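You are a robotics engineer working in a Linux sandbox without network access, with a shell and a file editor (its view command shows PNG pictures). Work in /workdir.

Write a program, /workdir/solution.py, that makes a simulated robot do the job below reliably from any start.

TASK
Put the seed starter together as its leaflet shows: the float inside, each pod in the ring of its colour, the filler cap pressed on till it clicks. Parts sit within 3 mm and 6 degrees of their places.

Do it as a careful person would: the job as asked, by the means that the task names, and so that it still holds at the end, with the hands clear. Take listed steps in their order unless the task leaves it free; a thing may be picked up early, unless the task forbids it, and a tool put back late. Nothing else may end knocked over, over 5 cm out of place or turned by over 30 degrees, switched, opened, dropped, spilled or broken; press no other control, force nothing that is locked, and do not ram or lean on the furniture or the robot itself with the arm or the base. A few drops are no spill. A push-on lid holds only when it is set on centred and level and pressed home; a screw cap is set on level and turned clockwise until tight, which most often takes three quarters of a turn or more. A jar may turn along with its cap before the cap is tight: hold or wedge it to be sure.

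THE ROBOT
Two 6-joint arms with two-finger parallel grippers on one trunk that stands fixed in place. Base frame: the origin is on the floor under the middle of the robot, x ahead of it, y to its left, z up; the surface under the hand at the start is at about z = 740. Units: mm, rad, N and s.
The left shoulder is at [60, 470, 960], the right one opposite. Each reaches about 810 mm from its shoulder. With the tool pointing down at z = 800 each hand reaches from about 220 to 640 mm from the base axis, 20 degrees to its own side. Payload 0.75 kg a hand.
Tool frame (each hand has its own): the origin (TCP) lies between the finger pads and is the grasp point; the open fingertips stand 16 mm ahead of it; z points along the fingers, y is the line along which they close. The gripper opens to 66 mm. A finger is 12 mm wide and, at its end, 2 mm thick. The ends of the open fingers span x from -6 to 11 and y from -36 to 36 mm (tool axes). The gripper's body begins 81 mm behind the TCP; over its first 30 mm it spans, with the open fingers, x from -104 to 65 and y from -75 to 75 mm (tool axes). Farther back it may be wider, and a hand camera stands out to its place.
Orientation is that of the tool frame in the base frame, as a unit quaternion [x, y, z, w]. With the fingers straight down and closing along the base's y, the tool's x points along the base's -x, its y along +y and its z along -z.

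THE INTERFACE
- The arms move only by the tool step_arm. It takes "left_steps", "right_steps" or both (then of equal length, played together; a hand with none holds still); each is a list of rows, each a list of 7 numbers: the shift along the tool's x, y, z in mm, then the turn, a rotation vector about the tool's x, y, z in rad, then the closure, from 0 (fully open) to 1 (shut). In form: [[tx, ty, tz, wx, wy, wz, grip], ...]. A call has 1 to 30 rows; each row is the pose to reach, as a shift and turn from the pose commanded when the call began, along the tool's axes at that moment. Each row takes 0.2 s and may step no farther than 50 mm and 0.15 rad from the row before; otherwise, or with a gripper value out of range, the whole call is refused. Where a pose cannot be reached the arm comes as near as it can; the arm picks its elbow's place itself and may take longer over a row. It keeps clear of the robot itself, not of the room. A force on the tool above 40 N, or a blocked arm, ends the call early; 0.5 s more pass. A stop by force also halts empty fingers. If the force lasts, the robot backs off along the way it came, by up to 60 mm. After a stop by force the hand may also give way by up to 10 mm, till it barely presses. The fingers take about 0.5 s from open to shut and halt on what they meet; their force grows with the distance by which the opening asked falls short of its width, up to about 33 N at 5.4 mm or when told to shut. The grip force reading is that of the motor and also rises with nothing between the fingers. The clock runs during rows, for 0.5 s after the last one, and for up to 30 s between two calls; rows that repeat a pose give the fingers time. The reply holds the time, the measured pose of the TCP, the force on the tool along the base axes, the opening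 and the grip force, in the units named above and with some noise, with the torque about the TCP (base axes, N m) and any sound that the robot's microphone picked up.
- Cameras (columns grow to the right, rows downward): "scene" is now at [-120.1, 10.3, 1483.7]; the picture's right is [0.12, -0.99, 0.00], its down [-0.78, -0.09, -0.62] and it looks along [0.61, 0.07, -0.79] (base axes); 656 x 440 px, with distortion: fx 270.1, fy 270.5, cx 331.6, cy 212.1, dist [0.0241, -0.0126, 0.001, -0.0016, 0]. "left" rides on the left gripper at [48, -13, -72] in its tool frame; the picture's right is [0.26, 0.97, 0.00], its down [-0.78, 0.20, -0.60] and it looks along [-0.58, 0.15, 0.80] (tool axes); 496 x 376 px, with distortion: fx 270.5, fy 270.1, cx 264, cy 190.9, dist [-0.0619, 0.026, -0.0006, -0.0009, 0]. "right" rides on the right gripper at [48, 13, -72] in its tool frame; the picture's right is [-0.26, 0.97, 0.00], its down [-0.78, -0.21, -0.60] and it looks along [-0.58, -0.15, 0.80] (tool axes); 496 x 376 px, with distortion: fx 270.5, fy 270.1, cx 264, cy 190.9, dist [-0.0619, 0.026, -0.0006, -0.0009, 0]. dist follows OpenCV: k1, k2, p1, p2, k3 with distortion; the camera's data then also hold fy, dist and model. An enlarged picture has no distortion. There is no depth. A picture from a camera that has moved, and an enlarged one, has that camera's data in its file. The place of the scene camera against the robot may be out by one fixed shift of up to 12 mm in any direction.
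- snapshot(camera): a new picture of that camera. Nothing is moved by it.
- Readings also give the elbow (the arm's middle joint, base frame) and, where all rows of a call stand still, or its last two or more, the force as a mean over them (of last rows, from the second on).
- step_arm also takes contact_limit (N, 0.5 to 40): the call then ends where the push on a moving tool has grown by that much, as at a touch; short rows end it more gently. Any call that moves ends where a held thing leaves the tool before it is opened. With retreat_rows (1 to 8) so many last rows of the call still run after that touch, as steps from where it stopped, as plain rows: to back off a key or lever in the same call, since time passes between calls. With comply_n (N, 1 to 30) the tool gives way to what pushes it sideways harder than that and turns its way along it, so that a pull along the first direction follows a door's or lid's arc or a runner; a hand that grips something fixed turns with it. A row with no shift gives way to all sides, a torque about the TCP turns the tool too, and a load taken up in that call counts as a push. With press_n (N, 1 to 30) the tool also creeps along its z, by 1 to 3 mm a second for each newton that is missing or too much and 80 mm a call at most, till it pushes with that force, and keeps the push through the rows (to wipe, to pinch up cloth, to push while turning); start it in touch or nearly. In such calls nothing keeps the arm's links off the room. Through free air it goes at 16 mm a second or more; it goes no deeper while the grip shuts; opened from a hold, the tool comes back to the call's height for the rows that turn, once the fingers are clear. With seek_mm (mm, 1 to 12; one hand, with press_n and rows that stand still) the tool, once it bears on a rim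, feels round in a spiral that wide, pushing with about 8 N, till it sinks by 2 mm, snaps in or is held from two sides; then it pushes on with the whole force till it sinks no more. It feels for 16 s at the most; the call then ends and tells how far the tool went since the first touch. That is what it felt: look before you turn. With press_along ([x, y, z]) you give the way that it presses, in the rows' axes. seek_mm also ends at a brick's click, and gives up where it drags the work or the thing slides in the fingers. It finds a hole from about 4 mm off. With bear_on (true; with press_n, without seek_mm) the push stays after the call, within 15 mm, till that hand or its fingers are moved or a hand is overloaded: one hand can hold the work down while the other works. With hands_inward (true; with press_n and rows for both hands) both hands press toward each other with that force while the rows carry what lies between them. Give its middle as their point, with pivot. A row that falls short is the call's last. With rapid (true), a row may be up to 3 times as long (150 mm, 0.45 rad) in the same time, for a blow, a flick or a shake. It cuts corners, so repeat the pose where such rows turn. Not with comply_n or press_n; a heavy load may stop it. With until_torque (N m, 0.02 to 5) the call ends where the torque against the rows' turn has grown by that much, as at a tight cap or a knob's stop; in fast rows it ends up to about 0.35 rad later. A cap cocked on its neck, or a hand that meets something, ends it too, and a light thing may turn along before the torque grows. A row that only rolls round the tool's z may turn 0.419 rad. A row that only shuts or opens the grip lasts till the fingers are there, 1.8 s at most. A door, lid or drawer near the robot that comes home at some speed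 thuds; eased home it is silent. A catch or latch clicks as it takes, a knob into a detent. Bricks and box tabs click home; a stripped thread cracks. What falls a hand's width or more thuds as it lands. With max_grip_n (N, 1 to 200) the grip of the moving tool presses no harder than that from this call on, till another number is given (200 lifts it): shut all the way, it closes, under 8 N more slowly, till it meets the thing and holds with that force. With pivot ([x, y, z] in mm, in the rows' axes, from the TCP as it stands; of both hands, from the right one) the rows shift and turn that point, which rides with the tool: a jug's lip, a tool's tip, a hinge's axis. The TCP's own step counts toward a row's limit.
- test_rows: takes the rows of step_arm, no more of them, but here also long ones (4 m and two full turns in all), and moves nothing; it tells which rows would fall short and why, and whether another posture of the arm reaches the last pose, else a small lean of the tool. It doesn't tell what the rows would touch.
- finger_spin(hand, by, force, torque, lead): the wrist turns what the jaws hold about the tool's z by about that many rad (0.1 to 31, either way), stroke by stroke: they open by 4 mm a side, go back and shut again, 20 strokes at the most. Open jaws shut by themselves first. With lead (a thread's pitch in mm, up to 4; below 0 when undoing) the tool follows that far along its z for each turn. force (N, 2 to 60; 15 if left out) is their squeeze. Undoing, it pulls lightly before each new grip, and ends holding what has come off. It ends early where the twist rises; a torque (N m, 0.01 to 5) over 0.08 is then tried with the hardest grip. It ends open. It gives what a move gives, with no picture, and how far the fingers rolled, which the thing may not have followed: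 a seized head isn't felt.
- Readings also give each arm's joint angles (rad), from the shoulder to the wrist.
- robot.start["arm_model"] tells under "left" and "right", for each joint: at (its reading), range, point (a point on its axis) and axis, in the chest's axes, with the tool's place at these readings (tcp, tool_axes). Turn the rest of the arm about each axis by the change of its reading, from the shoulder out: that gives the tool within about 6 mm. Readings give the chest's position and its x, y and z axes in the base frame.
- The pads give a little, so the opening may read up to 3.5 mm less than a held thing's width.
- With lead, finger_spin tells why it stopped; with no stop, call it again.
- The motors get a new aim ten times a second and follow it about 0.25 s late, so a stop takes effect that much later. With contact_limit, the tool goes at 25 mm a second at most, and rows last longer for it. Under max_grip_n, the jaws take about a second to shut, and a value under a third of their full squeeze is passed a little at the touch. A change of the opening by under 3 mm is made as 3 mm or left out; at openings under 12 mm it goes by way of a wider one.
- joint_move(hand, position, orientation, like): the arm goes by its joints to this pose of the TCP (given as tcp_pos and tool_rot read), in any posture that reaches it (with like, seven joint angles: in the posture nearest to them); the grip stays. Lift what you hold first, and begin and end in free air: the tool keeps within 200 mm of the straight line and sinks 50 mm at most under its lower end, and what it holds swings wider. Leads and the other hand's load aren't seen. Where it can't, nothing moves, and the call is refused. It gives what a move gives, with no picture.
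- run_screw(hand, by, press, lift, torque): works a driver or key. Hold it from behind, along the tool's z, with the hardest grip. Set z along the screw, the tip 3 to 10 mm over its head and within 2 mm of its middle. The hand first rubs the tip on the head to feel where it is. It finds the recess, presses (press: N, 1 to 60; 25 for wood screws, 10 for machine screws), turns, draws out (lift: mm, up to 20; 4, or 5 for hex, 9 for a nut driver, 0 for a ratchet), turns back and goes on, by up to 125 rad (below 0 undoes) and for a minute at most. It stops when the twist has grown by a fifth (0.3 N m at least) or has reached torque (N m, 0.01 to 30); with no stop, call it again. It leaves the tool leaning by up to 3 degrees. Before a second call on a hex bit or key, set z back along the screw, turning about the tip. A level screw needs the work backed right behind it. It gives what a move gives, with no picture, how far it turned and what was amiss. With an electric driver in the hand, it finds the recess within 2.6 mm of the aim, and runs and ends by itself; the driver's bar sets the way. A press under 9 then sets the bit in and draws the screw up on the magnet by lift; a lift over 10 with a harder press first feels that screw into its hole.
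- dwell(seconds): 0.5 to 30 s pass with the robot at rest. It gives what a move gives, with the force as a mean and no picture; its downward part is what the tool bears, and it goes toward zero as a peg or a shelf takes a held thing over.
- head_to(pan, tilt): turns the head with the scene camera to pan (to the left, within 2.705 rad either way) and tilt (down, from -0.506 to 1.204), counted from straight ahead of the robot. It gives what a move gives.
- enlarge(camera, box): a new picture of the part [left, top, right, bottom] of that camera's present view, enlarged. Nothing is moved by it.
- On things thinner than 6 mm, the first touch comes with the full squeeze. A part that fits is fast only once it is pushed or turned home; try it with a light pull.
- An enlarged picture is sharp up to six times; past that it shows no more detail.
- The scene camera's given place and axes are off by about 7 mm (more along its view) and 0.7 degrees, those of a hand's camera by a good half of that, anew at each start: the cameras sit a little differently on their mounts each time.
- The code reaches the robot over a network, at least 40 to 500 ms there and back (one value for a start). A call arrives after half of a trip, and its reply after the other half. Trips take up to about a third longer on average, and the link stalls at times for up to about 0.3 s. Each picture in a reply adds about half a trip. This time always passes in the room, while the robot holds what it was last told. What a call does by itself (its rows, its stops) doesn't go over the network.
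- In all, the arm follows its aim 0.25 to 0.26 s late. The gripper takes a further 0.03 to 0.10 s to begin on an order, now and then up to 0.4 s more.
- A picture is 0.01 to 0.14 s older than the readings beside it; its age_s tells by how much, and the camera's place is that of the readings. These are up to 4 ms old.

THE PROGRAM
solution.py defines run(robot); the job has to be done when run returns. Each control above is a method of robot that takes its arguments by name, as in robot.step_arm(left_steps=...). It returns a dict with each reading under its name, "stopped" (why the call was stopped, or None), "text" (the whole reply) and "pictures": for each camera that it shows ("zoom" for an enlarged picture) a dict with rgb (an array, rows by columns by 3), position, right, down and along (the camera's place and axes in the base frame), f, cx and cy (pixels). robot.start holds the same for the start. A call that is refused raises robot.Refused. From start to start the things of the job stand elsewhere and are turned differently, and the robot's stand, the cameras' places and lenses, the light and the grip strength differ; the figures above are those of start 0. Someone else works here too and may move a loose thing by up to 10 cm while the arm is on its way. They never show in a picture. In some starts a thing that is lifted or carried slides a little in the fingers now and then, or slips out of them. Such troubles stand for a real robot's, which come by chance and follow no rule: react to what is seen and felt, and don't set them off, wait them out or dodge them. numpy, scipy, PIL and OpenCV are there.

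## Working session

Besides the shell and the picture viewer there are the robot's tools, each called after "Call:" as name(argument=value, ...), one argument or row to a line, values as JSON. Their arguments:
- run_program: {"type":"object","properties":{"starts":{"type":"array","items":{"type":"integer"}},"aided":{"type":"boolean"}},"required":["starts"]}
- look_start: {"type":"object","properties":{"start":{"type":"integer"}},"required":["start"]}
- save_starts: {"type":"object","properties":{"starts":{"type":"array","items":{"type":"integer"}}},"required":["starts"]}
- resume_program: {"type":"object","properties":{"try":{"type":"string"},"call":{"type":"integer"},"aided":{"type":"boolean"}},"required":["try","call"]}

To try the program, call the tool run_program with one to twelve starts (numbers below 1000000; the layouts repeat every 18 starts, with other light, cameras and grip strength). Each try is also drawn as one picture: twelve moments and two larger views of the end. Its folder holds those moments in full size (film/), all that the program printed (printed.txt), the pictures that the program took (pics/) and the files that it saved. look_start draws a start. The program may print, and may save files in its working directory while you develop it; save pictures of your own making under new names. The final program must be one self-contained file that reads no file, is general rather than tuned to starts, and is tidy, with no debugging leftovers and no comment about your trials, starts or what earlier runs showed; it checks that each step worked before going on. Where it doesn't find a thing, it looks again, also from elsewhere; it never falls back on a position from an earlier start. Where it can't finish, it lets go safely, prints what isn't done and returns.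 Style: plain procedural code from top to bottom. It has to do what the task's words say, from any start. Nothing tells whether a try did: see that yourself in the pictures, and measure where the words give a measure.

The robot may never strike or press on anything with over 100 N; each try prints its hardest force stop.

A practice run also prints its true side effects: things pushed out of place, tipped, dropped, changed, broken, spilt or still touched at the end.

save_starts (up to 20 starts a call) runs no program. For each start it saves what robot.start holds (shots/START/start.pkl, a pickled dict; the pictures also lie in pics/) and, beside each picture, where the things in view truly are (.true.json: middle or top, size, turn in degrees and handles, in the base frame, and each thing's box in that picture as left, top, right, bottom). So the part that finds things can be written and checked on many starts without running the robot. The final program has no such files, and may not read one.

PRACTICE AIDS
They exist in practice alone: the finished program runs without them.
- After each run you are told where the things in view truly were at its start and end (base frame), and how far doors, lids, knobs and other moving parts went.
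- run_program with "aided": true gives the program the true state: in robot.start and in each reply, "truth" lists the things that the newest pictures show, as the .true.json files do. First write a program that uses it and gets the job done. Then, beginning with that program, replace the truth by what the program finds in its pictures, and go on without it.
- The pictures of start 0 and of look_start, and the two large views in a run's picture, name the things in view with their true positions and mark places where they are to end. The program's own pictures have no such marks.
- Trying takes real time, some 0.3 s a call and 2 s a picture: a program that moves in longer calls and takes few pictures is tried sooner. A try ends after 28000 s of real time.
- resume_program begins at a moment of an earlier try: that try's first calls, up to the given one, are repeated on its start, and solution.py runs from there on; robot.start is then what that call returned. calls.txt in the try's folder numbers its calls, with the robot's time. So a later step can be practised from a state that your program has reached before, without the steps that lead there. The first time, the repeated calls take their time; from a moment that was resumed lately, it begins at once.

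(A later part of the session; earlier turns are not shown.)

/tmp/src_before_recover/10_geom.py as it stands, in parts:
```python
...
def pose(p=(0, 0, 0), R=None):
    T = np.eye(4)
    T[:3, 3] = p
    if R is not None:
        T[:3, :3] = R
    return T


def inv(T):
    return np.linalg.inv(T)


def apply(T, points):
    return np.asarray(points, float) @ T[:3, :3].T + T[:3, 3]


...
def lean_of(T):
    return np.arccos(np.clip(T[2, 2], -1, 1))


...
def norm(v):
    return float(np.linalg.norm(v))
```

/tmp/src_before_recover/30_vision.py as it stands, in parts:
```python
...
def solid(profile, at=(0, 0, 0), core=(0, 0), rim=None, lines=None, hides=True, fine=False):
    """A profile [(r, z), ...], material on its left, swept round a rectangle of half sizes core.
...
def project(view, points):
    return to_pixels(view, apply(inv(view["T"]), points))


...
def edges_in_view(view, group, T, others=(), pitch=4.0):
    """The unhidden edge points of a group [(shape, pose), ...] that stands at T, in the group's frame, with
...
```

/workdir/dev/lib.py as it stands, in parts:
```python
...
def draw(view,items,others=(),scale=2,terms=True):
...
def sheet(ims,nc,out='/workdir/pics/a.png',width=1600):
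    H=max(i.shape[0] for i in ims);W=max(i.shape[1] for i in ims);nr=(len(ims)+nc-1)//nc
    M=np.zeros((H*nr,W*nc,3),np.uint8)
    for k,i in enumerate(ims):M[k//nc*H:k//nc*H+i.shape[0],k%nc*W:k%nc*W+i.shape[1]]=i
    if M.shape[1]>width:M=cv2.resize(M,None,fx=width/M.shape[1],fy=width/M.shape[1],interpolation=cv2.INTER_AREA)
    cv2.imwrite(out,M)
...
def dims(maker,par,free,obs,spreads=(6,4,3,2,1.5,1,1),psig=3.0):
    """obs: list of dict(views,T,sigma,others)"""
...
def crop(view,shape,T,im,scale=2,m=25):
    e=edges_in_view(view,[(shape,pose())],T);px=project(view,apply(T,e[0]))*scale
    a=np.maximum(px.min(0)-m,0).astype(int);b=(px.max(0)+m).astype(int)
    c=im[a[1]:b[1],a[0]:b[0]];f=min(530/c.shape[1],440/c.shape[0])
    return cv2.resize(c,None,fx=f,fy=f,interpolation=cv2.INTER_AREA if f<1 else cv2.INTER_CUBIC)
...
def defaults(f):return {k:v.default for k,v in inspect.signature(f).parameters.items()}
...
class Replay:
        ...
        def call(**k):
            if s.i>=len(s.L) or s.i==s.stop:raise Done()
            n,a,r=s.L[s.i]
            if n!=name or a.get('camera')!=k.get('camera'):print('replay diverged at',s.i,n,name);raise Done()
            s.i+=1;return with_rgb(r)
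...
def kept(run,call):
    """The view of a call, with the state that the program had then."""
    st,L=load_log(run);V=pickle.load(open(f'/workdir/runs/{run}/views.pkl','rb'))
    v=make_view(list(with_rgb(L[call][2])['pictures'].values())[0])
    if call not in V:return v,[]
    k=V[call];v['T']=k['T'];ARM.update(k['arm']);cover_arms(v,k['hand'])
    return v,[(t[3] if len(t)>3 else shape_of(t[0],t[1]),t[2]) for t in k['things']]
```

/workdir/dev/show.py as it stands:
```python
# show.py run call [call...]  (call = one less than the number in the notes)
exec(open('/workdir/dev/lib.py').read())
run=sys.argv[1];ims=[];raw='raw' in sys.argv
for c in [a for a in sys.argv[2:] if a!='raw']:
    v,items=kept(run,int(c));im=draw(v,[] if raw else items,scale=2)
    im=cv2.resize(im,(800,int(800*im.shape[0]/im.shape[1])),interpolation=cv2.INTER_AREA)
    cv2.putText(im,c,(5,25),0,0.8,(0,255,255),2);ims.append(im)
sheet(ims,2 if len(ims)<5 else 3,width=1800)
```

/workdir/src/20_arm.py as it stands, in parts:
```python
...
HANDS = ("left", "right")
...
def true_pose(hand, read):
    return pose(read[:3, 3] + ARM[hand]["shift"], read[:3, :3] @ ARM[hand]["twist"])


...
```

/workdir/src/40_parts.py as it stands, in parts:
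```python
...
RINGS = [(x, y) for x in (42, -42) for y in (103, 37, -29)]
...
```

```bash
cd /workdir; awk '/^\[150 /,/^\[265 /' runs/019_start21/notes.txt | grep -v "settle\|assembly\|travel\|slides\|seated" | cut -c1-250; python3 dev/show.py 019_start21 173 178 183 206 209 214 239 242 257
```

```text
[150 180s] state 150
[150 180s] ===== cap
[150 180s] plan cap [316.1 -282.2 740.1] 9.32 right 0.00
[152 187s] locate 1 [-5.1 -2.1 3.7 -0.8 2.0 0.6] 0.88 229
[152 187s] look_at cap [-0.4 0.7 0.5 -0.6 -0.2 -0.4] [-0.2 1.2 -0.4 0.0 0.0 -0.0] ((0.89 58) (0.82 166))
[154 189s] look_at cap [0.3 0.2 0.3 0.0 -0.1 0.1] [0.2 -0.1 0.4 -0.1 0.0 0.1] ((0.90 81) (0.90 162))
[156 190s] look_at cap [-0.3 0.4 0.3 -0.0 -0.1 -0.1] [-0.1 0.2 0.7 -0.0 0.1 -0.1] ((0.79 87) (0.89 153))
[157 192s] shut cap 38.50 21.80
[161 200s] locate 1 [4.8 -2.1 -4.1 -2.3 -1.5 -0.5] 0.85 538
[161 200s] observe [0.5 -0.8 -0.5 0.8 -0.1 0.3] [-0.4 0.1 0.5 -2.5 -1.7 -0.9] [-0.5 0.3 0.1 -0.1 -0.0 0.3] [1.0 -0.4 0.0 0.0 -0.1 -0.2] ((0.96 75) (1.00 11) (0.89 157) (0.81 576) (0.80 120) (0.87 466)) sd [0.2 0.2 0.3 1.2 0.9 1.7]
[165 203s] observe [-0.1 -1.1 -0.5 -0.0 0.1 0.1] [0.1 -0.1 -0.1 -2.0 -1.1 -0.3] [0.0 0.0 0.1 -0.0 0.0 0.0] [0.0 -0.1 -0.1 0.0 -0.1 -0.0] ((0.99 76) (1.00 14) (0.90 173) (0.81 608) (0.86 157) (0.85 466)) sd [0.2 0.1 0.2 1.2 0.9 2.0]
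[165 203s] lined [-0.4 1.9 2.5 2.6 1.7 -0.3]
[170 207s] observe [-1.2 -0.9 -1.5 -0.2 0.3 -0.1] [-0.0 -0.0 0.0 -0.0 0.1 0.4] [0.0 -0.0 0.1 -0.0 0.0 0.0] [0.0 -0.1 0.0 0.0 -0.0 0.0] ((0.98 79) (0.94 17) (0.87 173) (0.81 609) (0.85 155) (0.85 466)) sd [0.2 0.1 0.2 1.1 0.9 1.9]
[170 207s] lined [1.7 1.5 1.1 2.0 0.8 0.1]
[174 210s] observe [0.4 1.2 1.5 0.3 -0.2 -0.1] [-0.0 -0.0 0.0 -0.3 0.1 -0.5] [0.1 -0.1 0.0 0.0 0.0 0.0] [-0.1 0.0 -0.1 0.0 -0.1 -0.0] ((1.00 78) (1.00 14) (0.89 182) (0.81 616) (0.83 151) (0.86 473)) sd [0.2 0.1 0.2 1.1 0.9 2.0]
[174 210s] lined [-0.9 -0.5 -1.9 1.7 1.5 0.3]
[175 213s] enter (1.97 9.37 0.42) [-1.4 -1.4 12.7]
[176 217s] wiggled (2.95 4.05 0.75) [-3.6 -5.4 0.0]
[177 218s] down (0.82 0.85 0.21) [-2.8 -5.2 6.4]
[179 218s] observe [0.1 0.0 -0.3 -0.0 0.1 0.1] [0.8 -0.3 1.1 1.5 -2.6 -0.6] [-0.2 -1.5 -0.1 0.0 0.0 -0.0] [-0.3 1.4 -0.1 0.0 -0.1 -0.0] ((0.84 65) (0.94 15) (0.85 165) (0.84 642) (0.80 165) (0.80 442)) sd [0.2 0.1 0.2 1.2 0.9 1.9]
[179 218s] seen 2.90 1.91 2.91
[184 223s] observe [-0.1 -0.1 0.5 -0.2 0.3 0.1] [-0.8 -3.2 0.2 -1.2 -0.3 -0.1] [0.2 -0.3 0.1 -0.0 0.0 0.1] [-0.1 0.1 0.2 -0.0 -0.0 0.0] ((0.85 61) (0.92 57) (0.76 168) (0.84 689) (0.84 161) (0.84 481)) sd [0.2 0.2 0.4 1.1 1.1 1.3]
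[184 223s] left 3.66 0.31 3.35 [0.8 3.6 0.3 3.3 0.5 -0.3]
[184 223s] SETBACK the cap does not sit right
[191 228s] state 191
[191 228s] ===== cap
[191 228s] plan cap [287.8 -83.2 820.5] 9.60 right 0.00
[193 235s] locate 1 [-0.6 -0.8 0.5 -1.6 0.9 -0.1] 0.86 1024
[193 235s] look_at cap [-0.1 0.1 -0.0 -0.0 -0.1 -0.1] [-0.8 1.2 0.5 0.0 0.4 -0.1] ((0.91 65) (0.79 879))
[195 237s] look_at cap [-0.4 -0.6 -0.3 -0.1 0.1 0.0] [-0.3 -0.1 0.8 0.1 0.3 -0.0] ((0.89 80) (0.81 940))
[197 239s] look_at cap [-0.1 -0.0 0.2 -0.0 0.1 0.1] [-0.2 -0.2 0.8 0.2 0.2 -0.6] ((0.96 105) (0.83 795))
[198 241s] shut cap 39.30 22.20
[202 247s] locate 1 [2.9 -1.3 0.2 -1.9 -1.8 -0.6] 0.82 531
[202 247s] observe [-0.3 -0.8 -0.5 0.5 -0.2 0.4] [0.6 0.1 0.1 -1.0 -1.7 -0.3] [0.1 0.3 0.1 -0.0 0.0 -0.0] [-1.2 -0.7 0.0 0.0 0.0 -0.3] ((0.91 69) (1.00 10) (0.93 177) (0.83 594) (0.85 132) (0.88 473)) sd [0.2 0.2 0.3 1.1 1.0 2.0]
[205 250s] observe [-0.7 -0.4 -0.1 0.0 0.2 0.0] [0.1 -0.1 -0.1 -0.2 -1.7 0.6] [-0.0 0.0 0.1 -0.0 0.0 0.0] [0.1 -0.1 -0.1 0.0 0.0 0.0] ((0.88 68) (1.00 15) (0.92 184) (0.83 629) (0.84 156) (0.85 463)) sd [0.2 0.2 0.2 1.2 0.9 1.9]
[205 250s] lined [-0.1 0.8 0.2 0.4 1.5 -1.0]
[206 253s] enter (1.94 8.58 0.16) [-5.5 -8.9 14.8]
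[207 257s] wiggled (1.37 4.44 0.75) [-4.1 -5.6 0.0]
[208 258s] down (2.09 0.64 0.25) [1.2 1.5 6.3]
[210 258s] observe [-0.2 -0.2 -0.4 0.1 0.0 0.0] [0.6 -0.3 1.7 -0.2 -1.3 -0.7] [-0.1 1.0 0.2 -0.0 0.0 -0.2] [-0.2 -1.2 0.1 0.0 -0.0 0.2] ((0.91 70) (0.94 15) (0.90 174) (0.83 624) (0.72 138) (0.87 473)) sd [0.2 0.1 0.2 1.2 0.8 1.6]
[210 258s] seen 2.80 1.53 1.43
[215 263s] observe [0.1 0.6 1.0 -0.2 0.1 -0.0] [1.3 0.2 2.3 -0.7 -0.7 -1.6] [0.2 -0.2 0.1 -0.0 0.0 0.1] [0.0 0.2 0.0 -0.0 -0.0 0.0] ((0.83 59) (0.94 58) (0.91 187) (0.83 654) (0.67 127) (0.87 480)) sd [0.3 0.2 0.4 1.1 1.4 1.8]
[215 263s] left 3.33 0.34 2.19 [-3.3 -0.4 0.3 0.3 2.2 -2.4]
[215 263s] SETBACK the cap does not sit right
[222 268s] state 222
[222 268s] ===== cap
[222 268s] plan cap [286.1 -85.0 821.2] 9.60 right 0.00
[224 275s] look_at cap [0.8 -0.1 -0.2 -0.5 -0.2 -0.3] [-0.4 0.3 0.2 -0.0 0.2 -0.1] ((0.92 66) (0.79 669))
[226 277s] look_at cap [-0.1 -0.4 0.0 -0.1 0.1 0.1] [-0.1 0.0 0.7 -0.1 -0.0 0.1] ((0.96 86) (0.80 554))
[228 279s] look_at cap [-0.2 -0.7 0.3 0.0 0.0 0.0] [-0.1 0.2 0.5 -0.1 -0.3 0.2] ((0.92 101) (0.83 497))
[229 281s] shut cap 39.00 22.30
[233 284s] observe [-1.1 0.5 0.5 0.6 0.1 0.1] [-0.2 0.1 0.1 -2.3 0.2 -0.2] [0.4 -0.7 0.1 0.0 0.0 0.1] [-1.2 0.5 0.6 -0.1 0.0 -0.2] ((0.99 77) (1.00 11) (0.94 191) (0.83 593) (0.68 105) (0.92 498)) sd [0.2 0.2 0.3 1.0 0.9 2.0]
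[239 288s] observe [-0.4 -0.7 0.0 0.0 0.1 0.1] [0.0 -0.1 -0.0 -2.4 0.1 -0.6] [-0.0 -0.2 0.0 -0.0 0.0 -0.0] [-0.1 0.2 0.3 -0.0 0.0 0.0] ((1.00 78) (0.89 8) (0.94 191) (0.83 622) (0.63 114) (0.86 472)) sd [0.2 0.1 0.3 1.1 1.0 2.0]
[239 288s] lined [0.3 0.2 2.5 2.4 -0.2 0.5]
[240 291s] enter (2.25 4.84 0.33) [0.7 1.6 11.5]
[241 292s] down (1.83 3.93 0.50) [-0.4 -1.2 12.9]
[243 292s] observe [-0.0 0.3 0.0 0.0 -0.1 -0.2] [1.5 -1.2 2.2 -2.7 -16.4 -1.1] [0.2 -0.0 0.0 0.0 -0.0 0.1] [0.1 0.5 -0.1 0.1 0.0 -0.1] ((0.97 75) (0.75 6) (0.86 176) (0.83 646) (0.82 151) (0.91 496)) sd [0.2 0.1 0.2 0.9 1.0 1.6]
[243 292s] seen 0.62 6.18 16.89
[248 298s] observe [1.0 0.2 -0.4 0.0 0.2 0.4] [2.7 1.8 0.7 -1.1 -2.1 -2.4] [-0.4 0.2 0.1 -0.0 -0.0 -0.1] [0.9 -0.3 -0.1 0.0 0.0 0.2] ((1.00 60) (0.84 41) (0.91 200) (0.82 667) (0.81 150) (0.90 505)) sd [0.3 0.2 0.4 1.2 1.6 1.1]
[252 306s] press 8 [1.8 -0.8 3.8 0.3 -0.5 0.0] [-3.6 -6.6 18.7] False
[253 307s] press 12 [1.9 -0.9 3.7 0.2 -0.6 0.1] [-2.6 -4.4 23.3] False
[254 308s] !! step_arm None (heard: snap)
[254 308s] press 16 [1.1 -3.6 -2.6 -0.8 -0.7 0.5] [-0.6 -0.6 22.5] True
[258 311s] observe [-0.9 0.1 0.5 0.2 -0.2 -0.3] [1.8 -0.1 0.8 -0.5 1.7 -0.2] [0.1 -0.2 0.1 0.0 0.0 0.0] [-1.1 0.3 0.3 -0.0 -0.0 -0.2] ((0.79 44) (0.98 40) (0.92 222) (0.83 664) (0.89 161) (0.92 515)) sd [0.4 0.2 0.5 1.2 2.2 1.5]
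[258 311s] left 4.74 0.44 17.58 [-4.7 -0.7 0.4 -1.1 17.6 -3.3]Traceback (most recent call last):
  File "/workdir/dev/show.py", line 5, in <module>
    v,items=kept(run,int(c));im=draw(v,[] if raw else items,scale=2)
            ~~~~^^^^^^^^^^^^
  File "<string>", line 89, in kept
IndexError: list index out of range
```

View /workdir/pics/a.png

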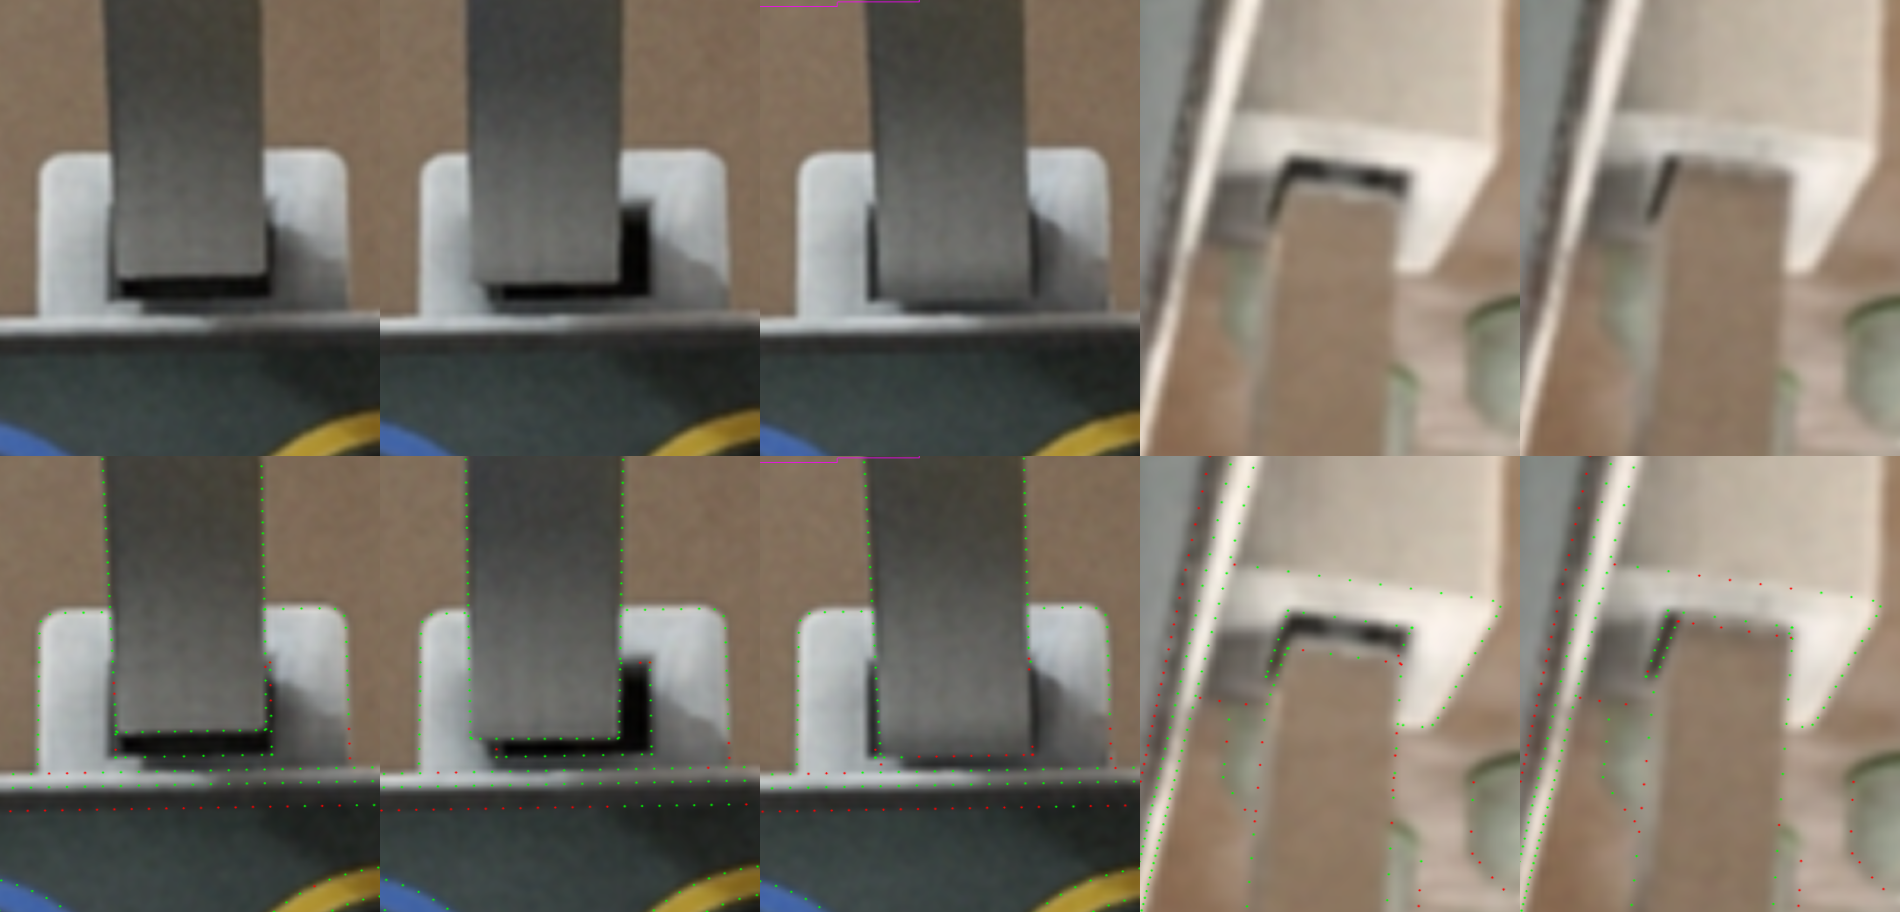

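```bash
cd /workdir; cat > dev/zoomshow.py <<'EOF'
# zoomshow.py run kind[:index] span call [call...] : crops round a thing, raw on top and drawn below
exec(open('/workdir/dev/lib.py').read())
run=sys.argv[1];kind,*idx=sys.argv[2].split(':');span=float(sys.argv[3]);top=[];low=[]
V=pickle.load(open(f'/workdir/runs/{run}/views.pkl','rb'))
for c in map(int,sys.argv[4:]):
    v,items=kept(run,c);k=V[c]
    same=[t for t in k['things'] if t[0]==kind]
    tips=[true_pose(h,k['arm'][h]['read'])[:3,3] for h in HANDS]
    t=same[int(idx[0])] if idx else min(same,key=lambda t:min(norm(t[2][:3,3]-p) for p in tips))
    p=apply(t[2],{'lamp':(104,0,10),'pod':(0,0,50)}.get(kind,(0,0,8)))
    px=project(v,p);r=span/2*v['f'][0]/apply(inv(v['T']),p)[2];S=max(2,int(round(190/r)))
    for out,its in ((top,[]),(low,items)):
        im=draw(v,its,scale=S);im=cv2.getRectSubPix(im,(int(2*r*S),)*2,tuple(map(float,(px+.5)*S)));im=cv2.resize(im,(380,380),interpolation=cv2.INTER_AREA)
        cv2.putText(im,str(c),(5,20),0,0.6,(0,255,255),2);out.append(im)
n=len(top)
sheet(top+low,n,width=1900)
EOF
python3 dev/zoomshow.py 019_start21 cap 90 178 183 242 247 257 && cp pics/a.png pics/b.png && python3 dev/zoomshow.py 019_start21 cap 90 182 213 241 246 256
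```

```text
(no output)
```

View /workdir/pics/b.png

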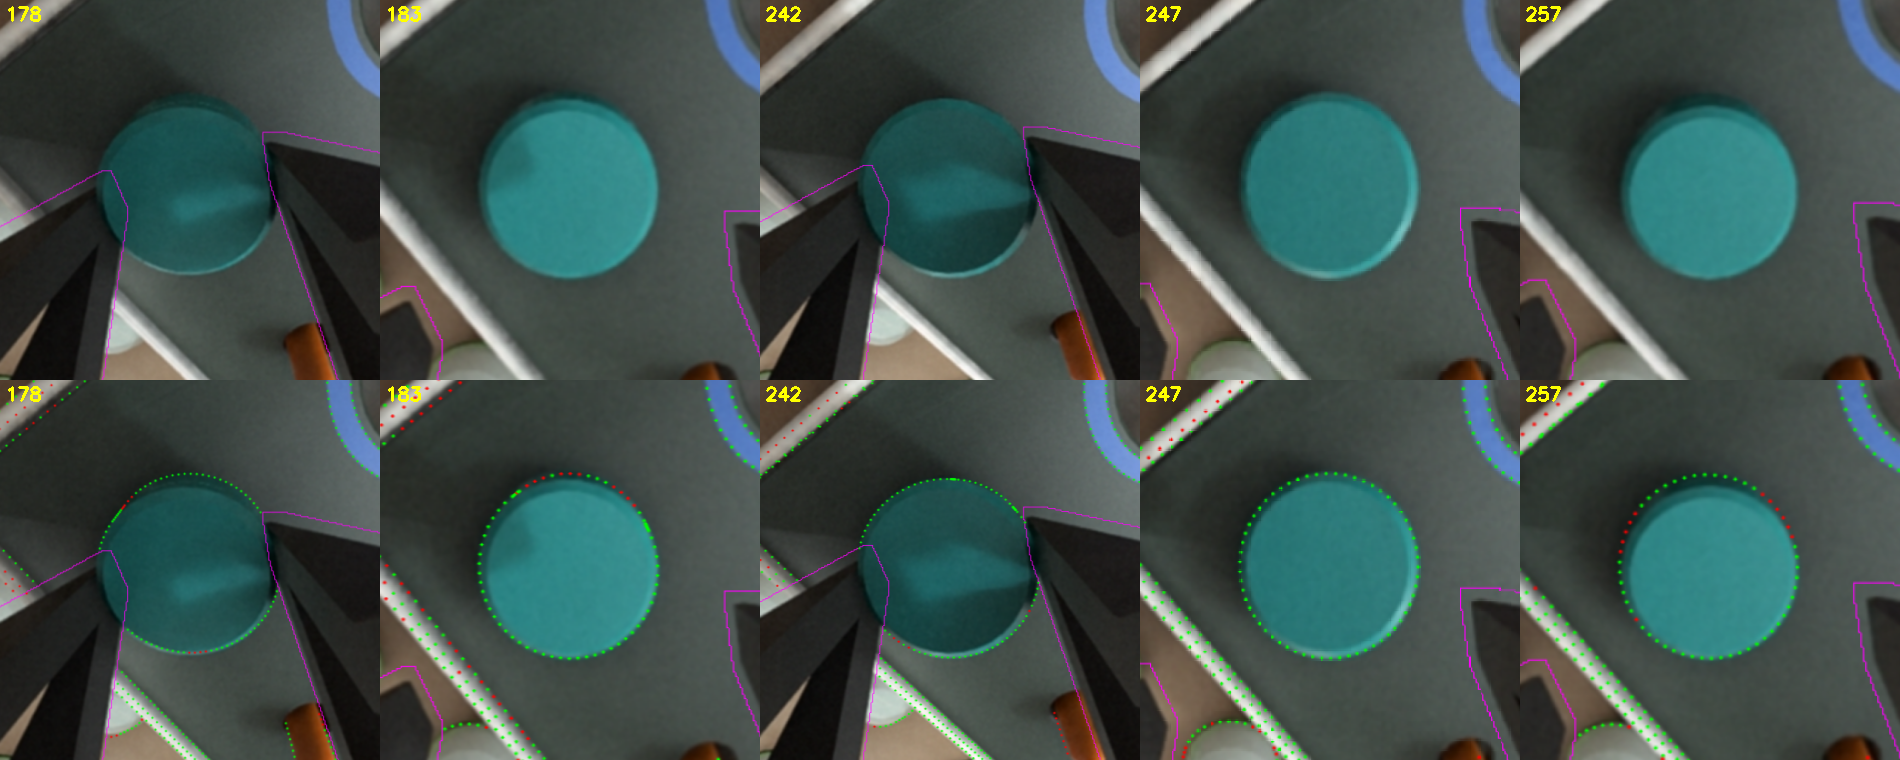

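View /workdir/pics/a.png

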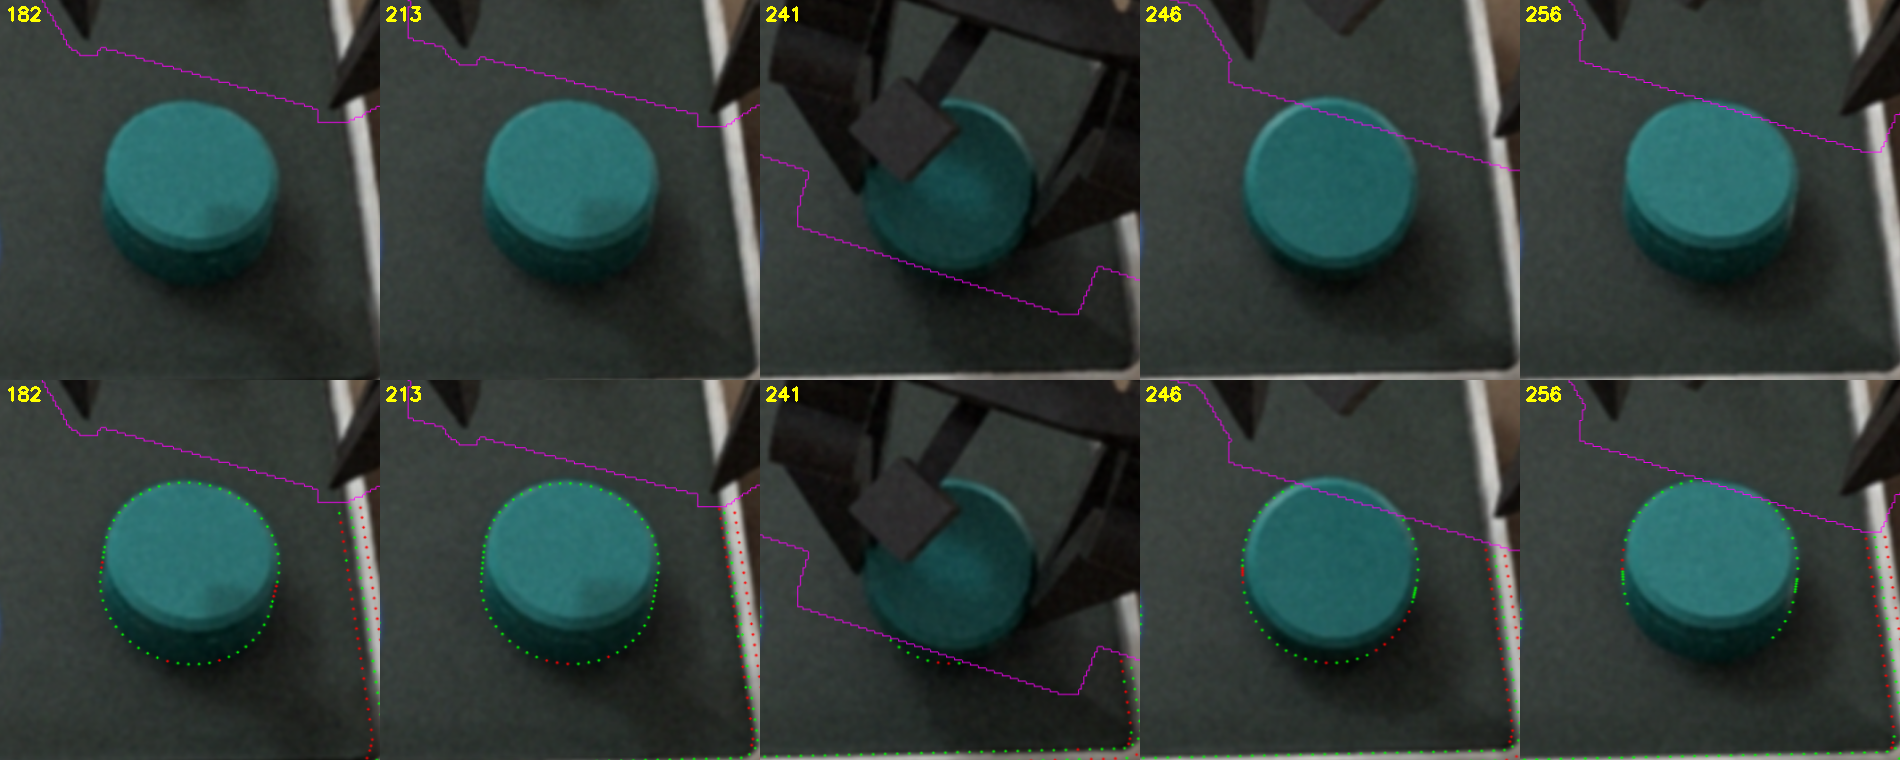

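```bash
cd /workdir; cat > /tmp/a.py <<'EOF'
exec(open('/workdir/dev/lib.py').read())
run='019_start21'
V=pickle.load(open(f'/workdir/runs/{run}/views.pkl','rb'))
def get(c,kind):return next(t for t in V[c]['things'] if t[0]==kind)
for c in (160,164,169,173,178,183,204,209,214,238,242,247,257):
    print(c,(inv(get(c,'deck')[2])@get(c,'cap')[2])[:3,3], (inv(get(c,'tank')[2])@get(c,'deck')[2])[:3,3])
ims=[];low=[]
for c in (141,142,159,160,200,201,231,232):
    v,items=kept(run,c);p=apply(get(c,'deck')[2],(-38,-100,14));px=project(v,p);r=35*v['f'][0]/apply(inv(v['T']),p)[2];S=max(2,int(round(200/r)))
    neck=[solid([(12, 6), (16, 6), (16, 18), (12, 18), (12, 6)], (-38, -100, 0),rim='any',lines={2:('any',1),3:('any',1)})]
    v['image']=np.clip(v['image']*1.8,0,255)
    im=draw(v,[(neck,get(c,'deck')[2])],scale=S);im=cv2.resize(cv2.getRectSubPix(im,(int(2*r*S),)*2,tuple(map(float,(px+.5)*S))),(400,400));cv2.putText(im,str(c),(5,20),0,0.6,(0,255,255),2);ims.append(im)
sheet(ims,4)
EOF
python3 /tmp/a.py
```

```text
160 [ -35.22 -101.7    39.29] [ 0.77 -0.98 77.12]
164 [ -37.69 -101.96   21.03] [ 0.88 -1.11 77.14]
169 [ -39.77 -101.49   22.39] [ 0.86 -1.18 77.23]
173 [-37.08 -99.54  25.36] [ 0.83 -1.15 77.2 ]
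178 [-35.12 -99.61   8.41] [ 0.59  0.22 77.15]
183 [ -34.42 -100.77    6.81] [ 0.5   0.35 77.34]
204 [ -37.94 -100.82   23.35] [-0.22 -0.53 77.37]
209 [ -35.2  -100.22    8.03] [-0.77 -1.57 77.46]
214 [ -34.75 -100.73    6.84] [-0.75 -1.38 77.45]
238 [ -38.35 -100.17   21.05] [-1.69 -0.8  78.2 ]
242 [ -37.39 -100.1    12.68] [-1.47 -0.29 78.21]
247 [ -36.34 -100.54   10.48] [-1.01 -0.44 78.08]
257 [ -33.35 -100.92    6.94] [-1.73 -0.22 78.37]
```

View /workdir/pics/a.png

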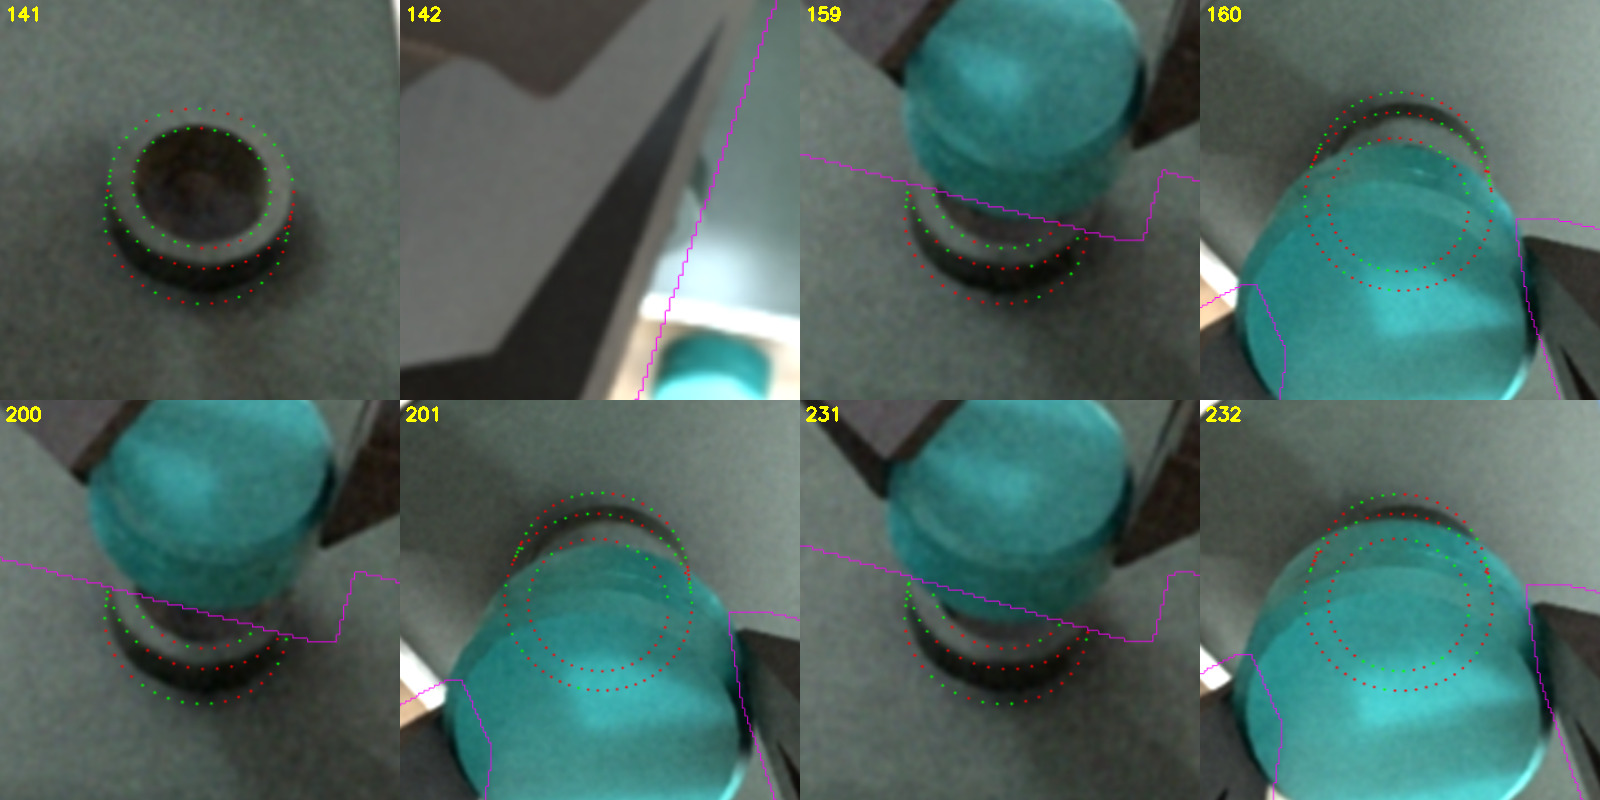

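```bash
cd /workdir; awk '/===== cap/,/===== pod/' runs/019_start22/notes.txt | grep -v "settle\|assembly\|travel\|slides\|seated\|look_at\|locate" | cut -c1-150 | head -40; cat > /tmp/a.py <<'EOF'
exec(open('/workdir/dev/lib.py').read())
obs=[]
for run in ('019_start21','019_start22'):
    V=pickle.load(open(f'/workdir/runs/{run}/views.pkl','rb'))
    def get(c,kind):return next(t for t in V[c]['things'] if t[0]==kind)
    cs=[c for c in V if isinstance(c,int) and c<165]
    for c in cs:
        if norm(get(c,'cap')[2][:3,3]-get(c,'deck')[2][:3,3])<130 and get(c,'cap')[2][2,3]>800: continue
        v,items=kept(run,c);T=get(c,'deck')[2]
        neck=[solid([(12, 6), (16, 6), (16, 17), (12, 17), (12, 6)], (-38, -100, 0),rim='any',lines={2:('any',1),3:('any',1)})]
        e=edges_in_view(v,[(neck,pose())],T)
        if len(e[0])>50:
            print(run,c,V[c]['hand'],len(e[0]));obs.append(dict(views=[v],T=T,sigma=[1,1,1,.3,.3,.3],deck=get(c,'deck')[3]))
def mk(x=-38,y=-100,ro=16,ri=12,h=17):
    return obs[0]['deck'][:2]+[solid([(ri, 6), (ro, 6), (ro, h), (ri, h), (ri, 6)], (x, y, 0),rim='any',lines={2:('any',1),3:('any',1)})]+[solid([(26.4, 6), (21.4, 6)], (a, b, 0.25), lines={0: ('any', -1), 1: ('any', 1)}, hides=False) for a,b in RINGS]
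dims(mk,defaults(mk),['x','y','ro','ri','h'],obs,spreads=(3,2,1.5,1,1,1))
EOF
python3 /tmp/a.py
```

```text
[125 129s] ===== cap
[125 129s] plan cap [373.2 -451.9 740.0] 9.31 right 0.00
[133 143s] shut cap 38.80 28.80
[138 152s] observe [-0.1 -0.7 -0.0 0.6 -0.1 0.3] [-0.1 0.0 0.3 -2.1 -2.6 0.5] [0.0 0.1 0.1 -0.0 0.0 0.1] [-0.2 -0.2 0.1 0.0 -0.1 -0.1] ((0.99 76) (1.0
[146 159s] observe [0.1 -0.6 -0.3 -0.2 0.0 -0.0] [-0.1 -0.1 0.2 -0.9 -0.4 0.8] [-0.1 -0.0 0.1 -0.0 0.0 -0.0] [0.1 -0.1 -0.0 0.0 -0.0 0.1] ((0.97 76) (
[146 159s] lined [1.2 2.4 -1.0 1.3 0.6 -0.8]
[149 160s] observe [-0.0 -0.3 0.2 -0.1 -0.0 -0.1] [0.0 0.0 -0.0 -0.1 -0.7 1.6] [0.0 -0.1 0.1 -0.0 0.0 0.0] [-0.1 0.0 -0.0 0.0 -0.0 -0.0] ((0.99 78) (1
[149 160s] lined [-0.5 0.5 -1.0 1.0 1.7 -1.9]
[150 163s] enter (2.54 5.17 0.35) [-1.3 0.0 6.9]
[151 164s] down (2.32 5.07 0.46) [-1.9 -1.2 16.6]
[153 164s] observe [0.9 0.6 0.8 -0.4 -0.1 -0.1] [1.6 -1.3 0.5 -5.1 -10.7 -2.2] [0.1 -0.2 0.1 -0.0 0.0 0.1] [0.0 0.3 0.1 0.0 0.0 -0.0] ((1.00 83) (0.89
[153 164s] seen 0.91 6.25 12.06
[158 168s] observe [-1.4 0.2 -0.2 0.4 0.3 0.6] [0.4 1.3 1.9 -1.0 -7.6 0.8] [-0.0 0.0 0.1 -0.0 0.0 -0.0] [0.1 -0.1 0.2 -0.0 -0.0 0.1] ((0.85 61) (0.90 
[162 176s] press 8 [-0.2 -1.0 3.9 0.0 -0.2 0.1] [-2.6 -5.0 26.8] False
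[163 177s] !! step_arm None (heard: snap)
[163 177s] press 12 [-0.3 -1.5 -2.6 -0.2 -0.2 0.2] [-1.2 -2.3 16.3] True
[167 180s] observe [-0.7 0.1 -0.2 0.2 -0.1 -0.2] [2.6 -1.4 -1.3 1.0 1.5 -0.3] [-0.3 0.0 0.1 -0.0 0.0 -0.1] [0.4 -0.1 -0.1 0.0 -0.0 0.1] ((0.52 34) (0.
[167 180s] left 5.30 -0.52 18.14 [-0.9 5.2 -0.5 18.1 0.8 -1.7]
[174 185s] state 174
[174 185s] ===== pod
019_start21 104 None 105
019_start21 113 None 98
019_start21 120 None 99
019_start21 125 None 99
019_start21 129 None 99
019_start21 132 None 99
019_start21 135 None 99
019_start21 141 None 99
019_start22 91 None 102
019_start22 98 None 99
019_start22 103 None 99
019_start22 107 None 105
019_start22 111 None 99
019_start22 116 None 99
9142/11031 x=-36.31(0.15) y=-99.92(0.07) ro=15.61(0.06) ri=11.88(0.06) h=16.63(0.24)
```

```bash
cd /workdir; cat > /tmp/a.py <<'EOF'
exec(open('/workdir/dev/lib.py').read())
obs=[]
for run,cs in (('019_start21',(256,257)),('019_start22',(165,166)),('019_start21',(182,183)),('019_start21',(213,214)),('019_start21',(246,247)),('019_start22',(156,157)),('019_start21',(151,)),('019_start21',(153,)),('019_start22',(126,))):
    V=pickle.load(open(f'/workdir/runs/{run}/views.pkl','rb'))
    def get(c,kind):return next(t for t in V[c]['things'] if t[0]==kind)
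    D=get(cs[0],'deck')[2];T=get(cs[0],'cap')[2]
    if len(obs)<4:T=D@pose((-36,-100,6.5))
    obs.append(dict(views=[kept(run,c)[0] for c in cs],T=T,sigma=[3,3,3,6,6,1] if len(cs)>1 else [3,3,.3,.5,.5,1],D=D))
def mk(r=20.5,z1=13,r2=18.5,h=15,r0=20.5):
    return [solid([(0, 0), (r0, 0), (r, z1), (r2, h), (0, h)], rim="teal",lines={2:("any",1),3:("any",1)})]
p=dims(mk,defaults(mk),['r','z1','r2','h','r0'],obs,spreads=(4,3,2,1.5,1,1,1))
ims=[]
for o in obs:
    R=inv(o['D'])@o['T'];print(R[:3,3],np.degrees(lean_of(R)))
    for v in o['views']:ims.append(crop(v,mk(**p),o['T'],draw(v,[(mk(**p),o['T'])],scale=4),4))
sheet(ims[:10],5,width=1700)
EOF
python3 /tmp/a.py
```

```text
1185/1261 r=20.05(0.12) z1=15.27(0.50) r2=20.09(0.08) h=15.37(0.39) r0=20.01(0.12)
[ -35.95 -100.13    6.15] 1.397411164355467
[ -35.76 -100.12    5.91] 0.9883811872613697
[ -35.58 -100.52    6.99] 0.4782900381974354
[ -35.6  -100.2     6.87] 1.0622012868125654
[ -36.52 -100.03   10.65] 17.741320685047256
[-35.73 -99.74  10.74] 16.537958855711707
[ -11.27 -300.53  -73.26] 0.639515278107448
[ -11.22 -300.66  -72.9 ] 0.6453158311124614
[  41.15 -478.18  -73.28] 1.05403415139678
```

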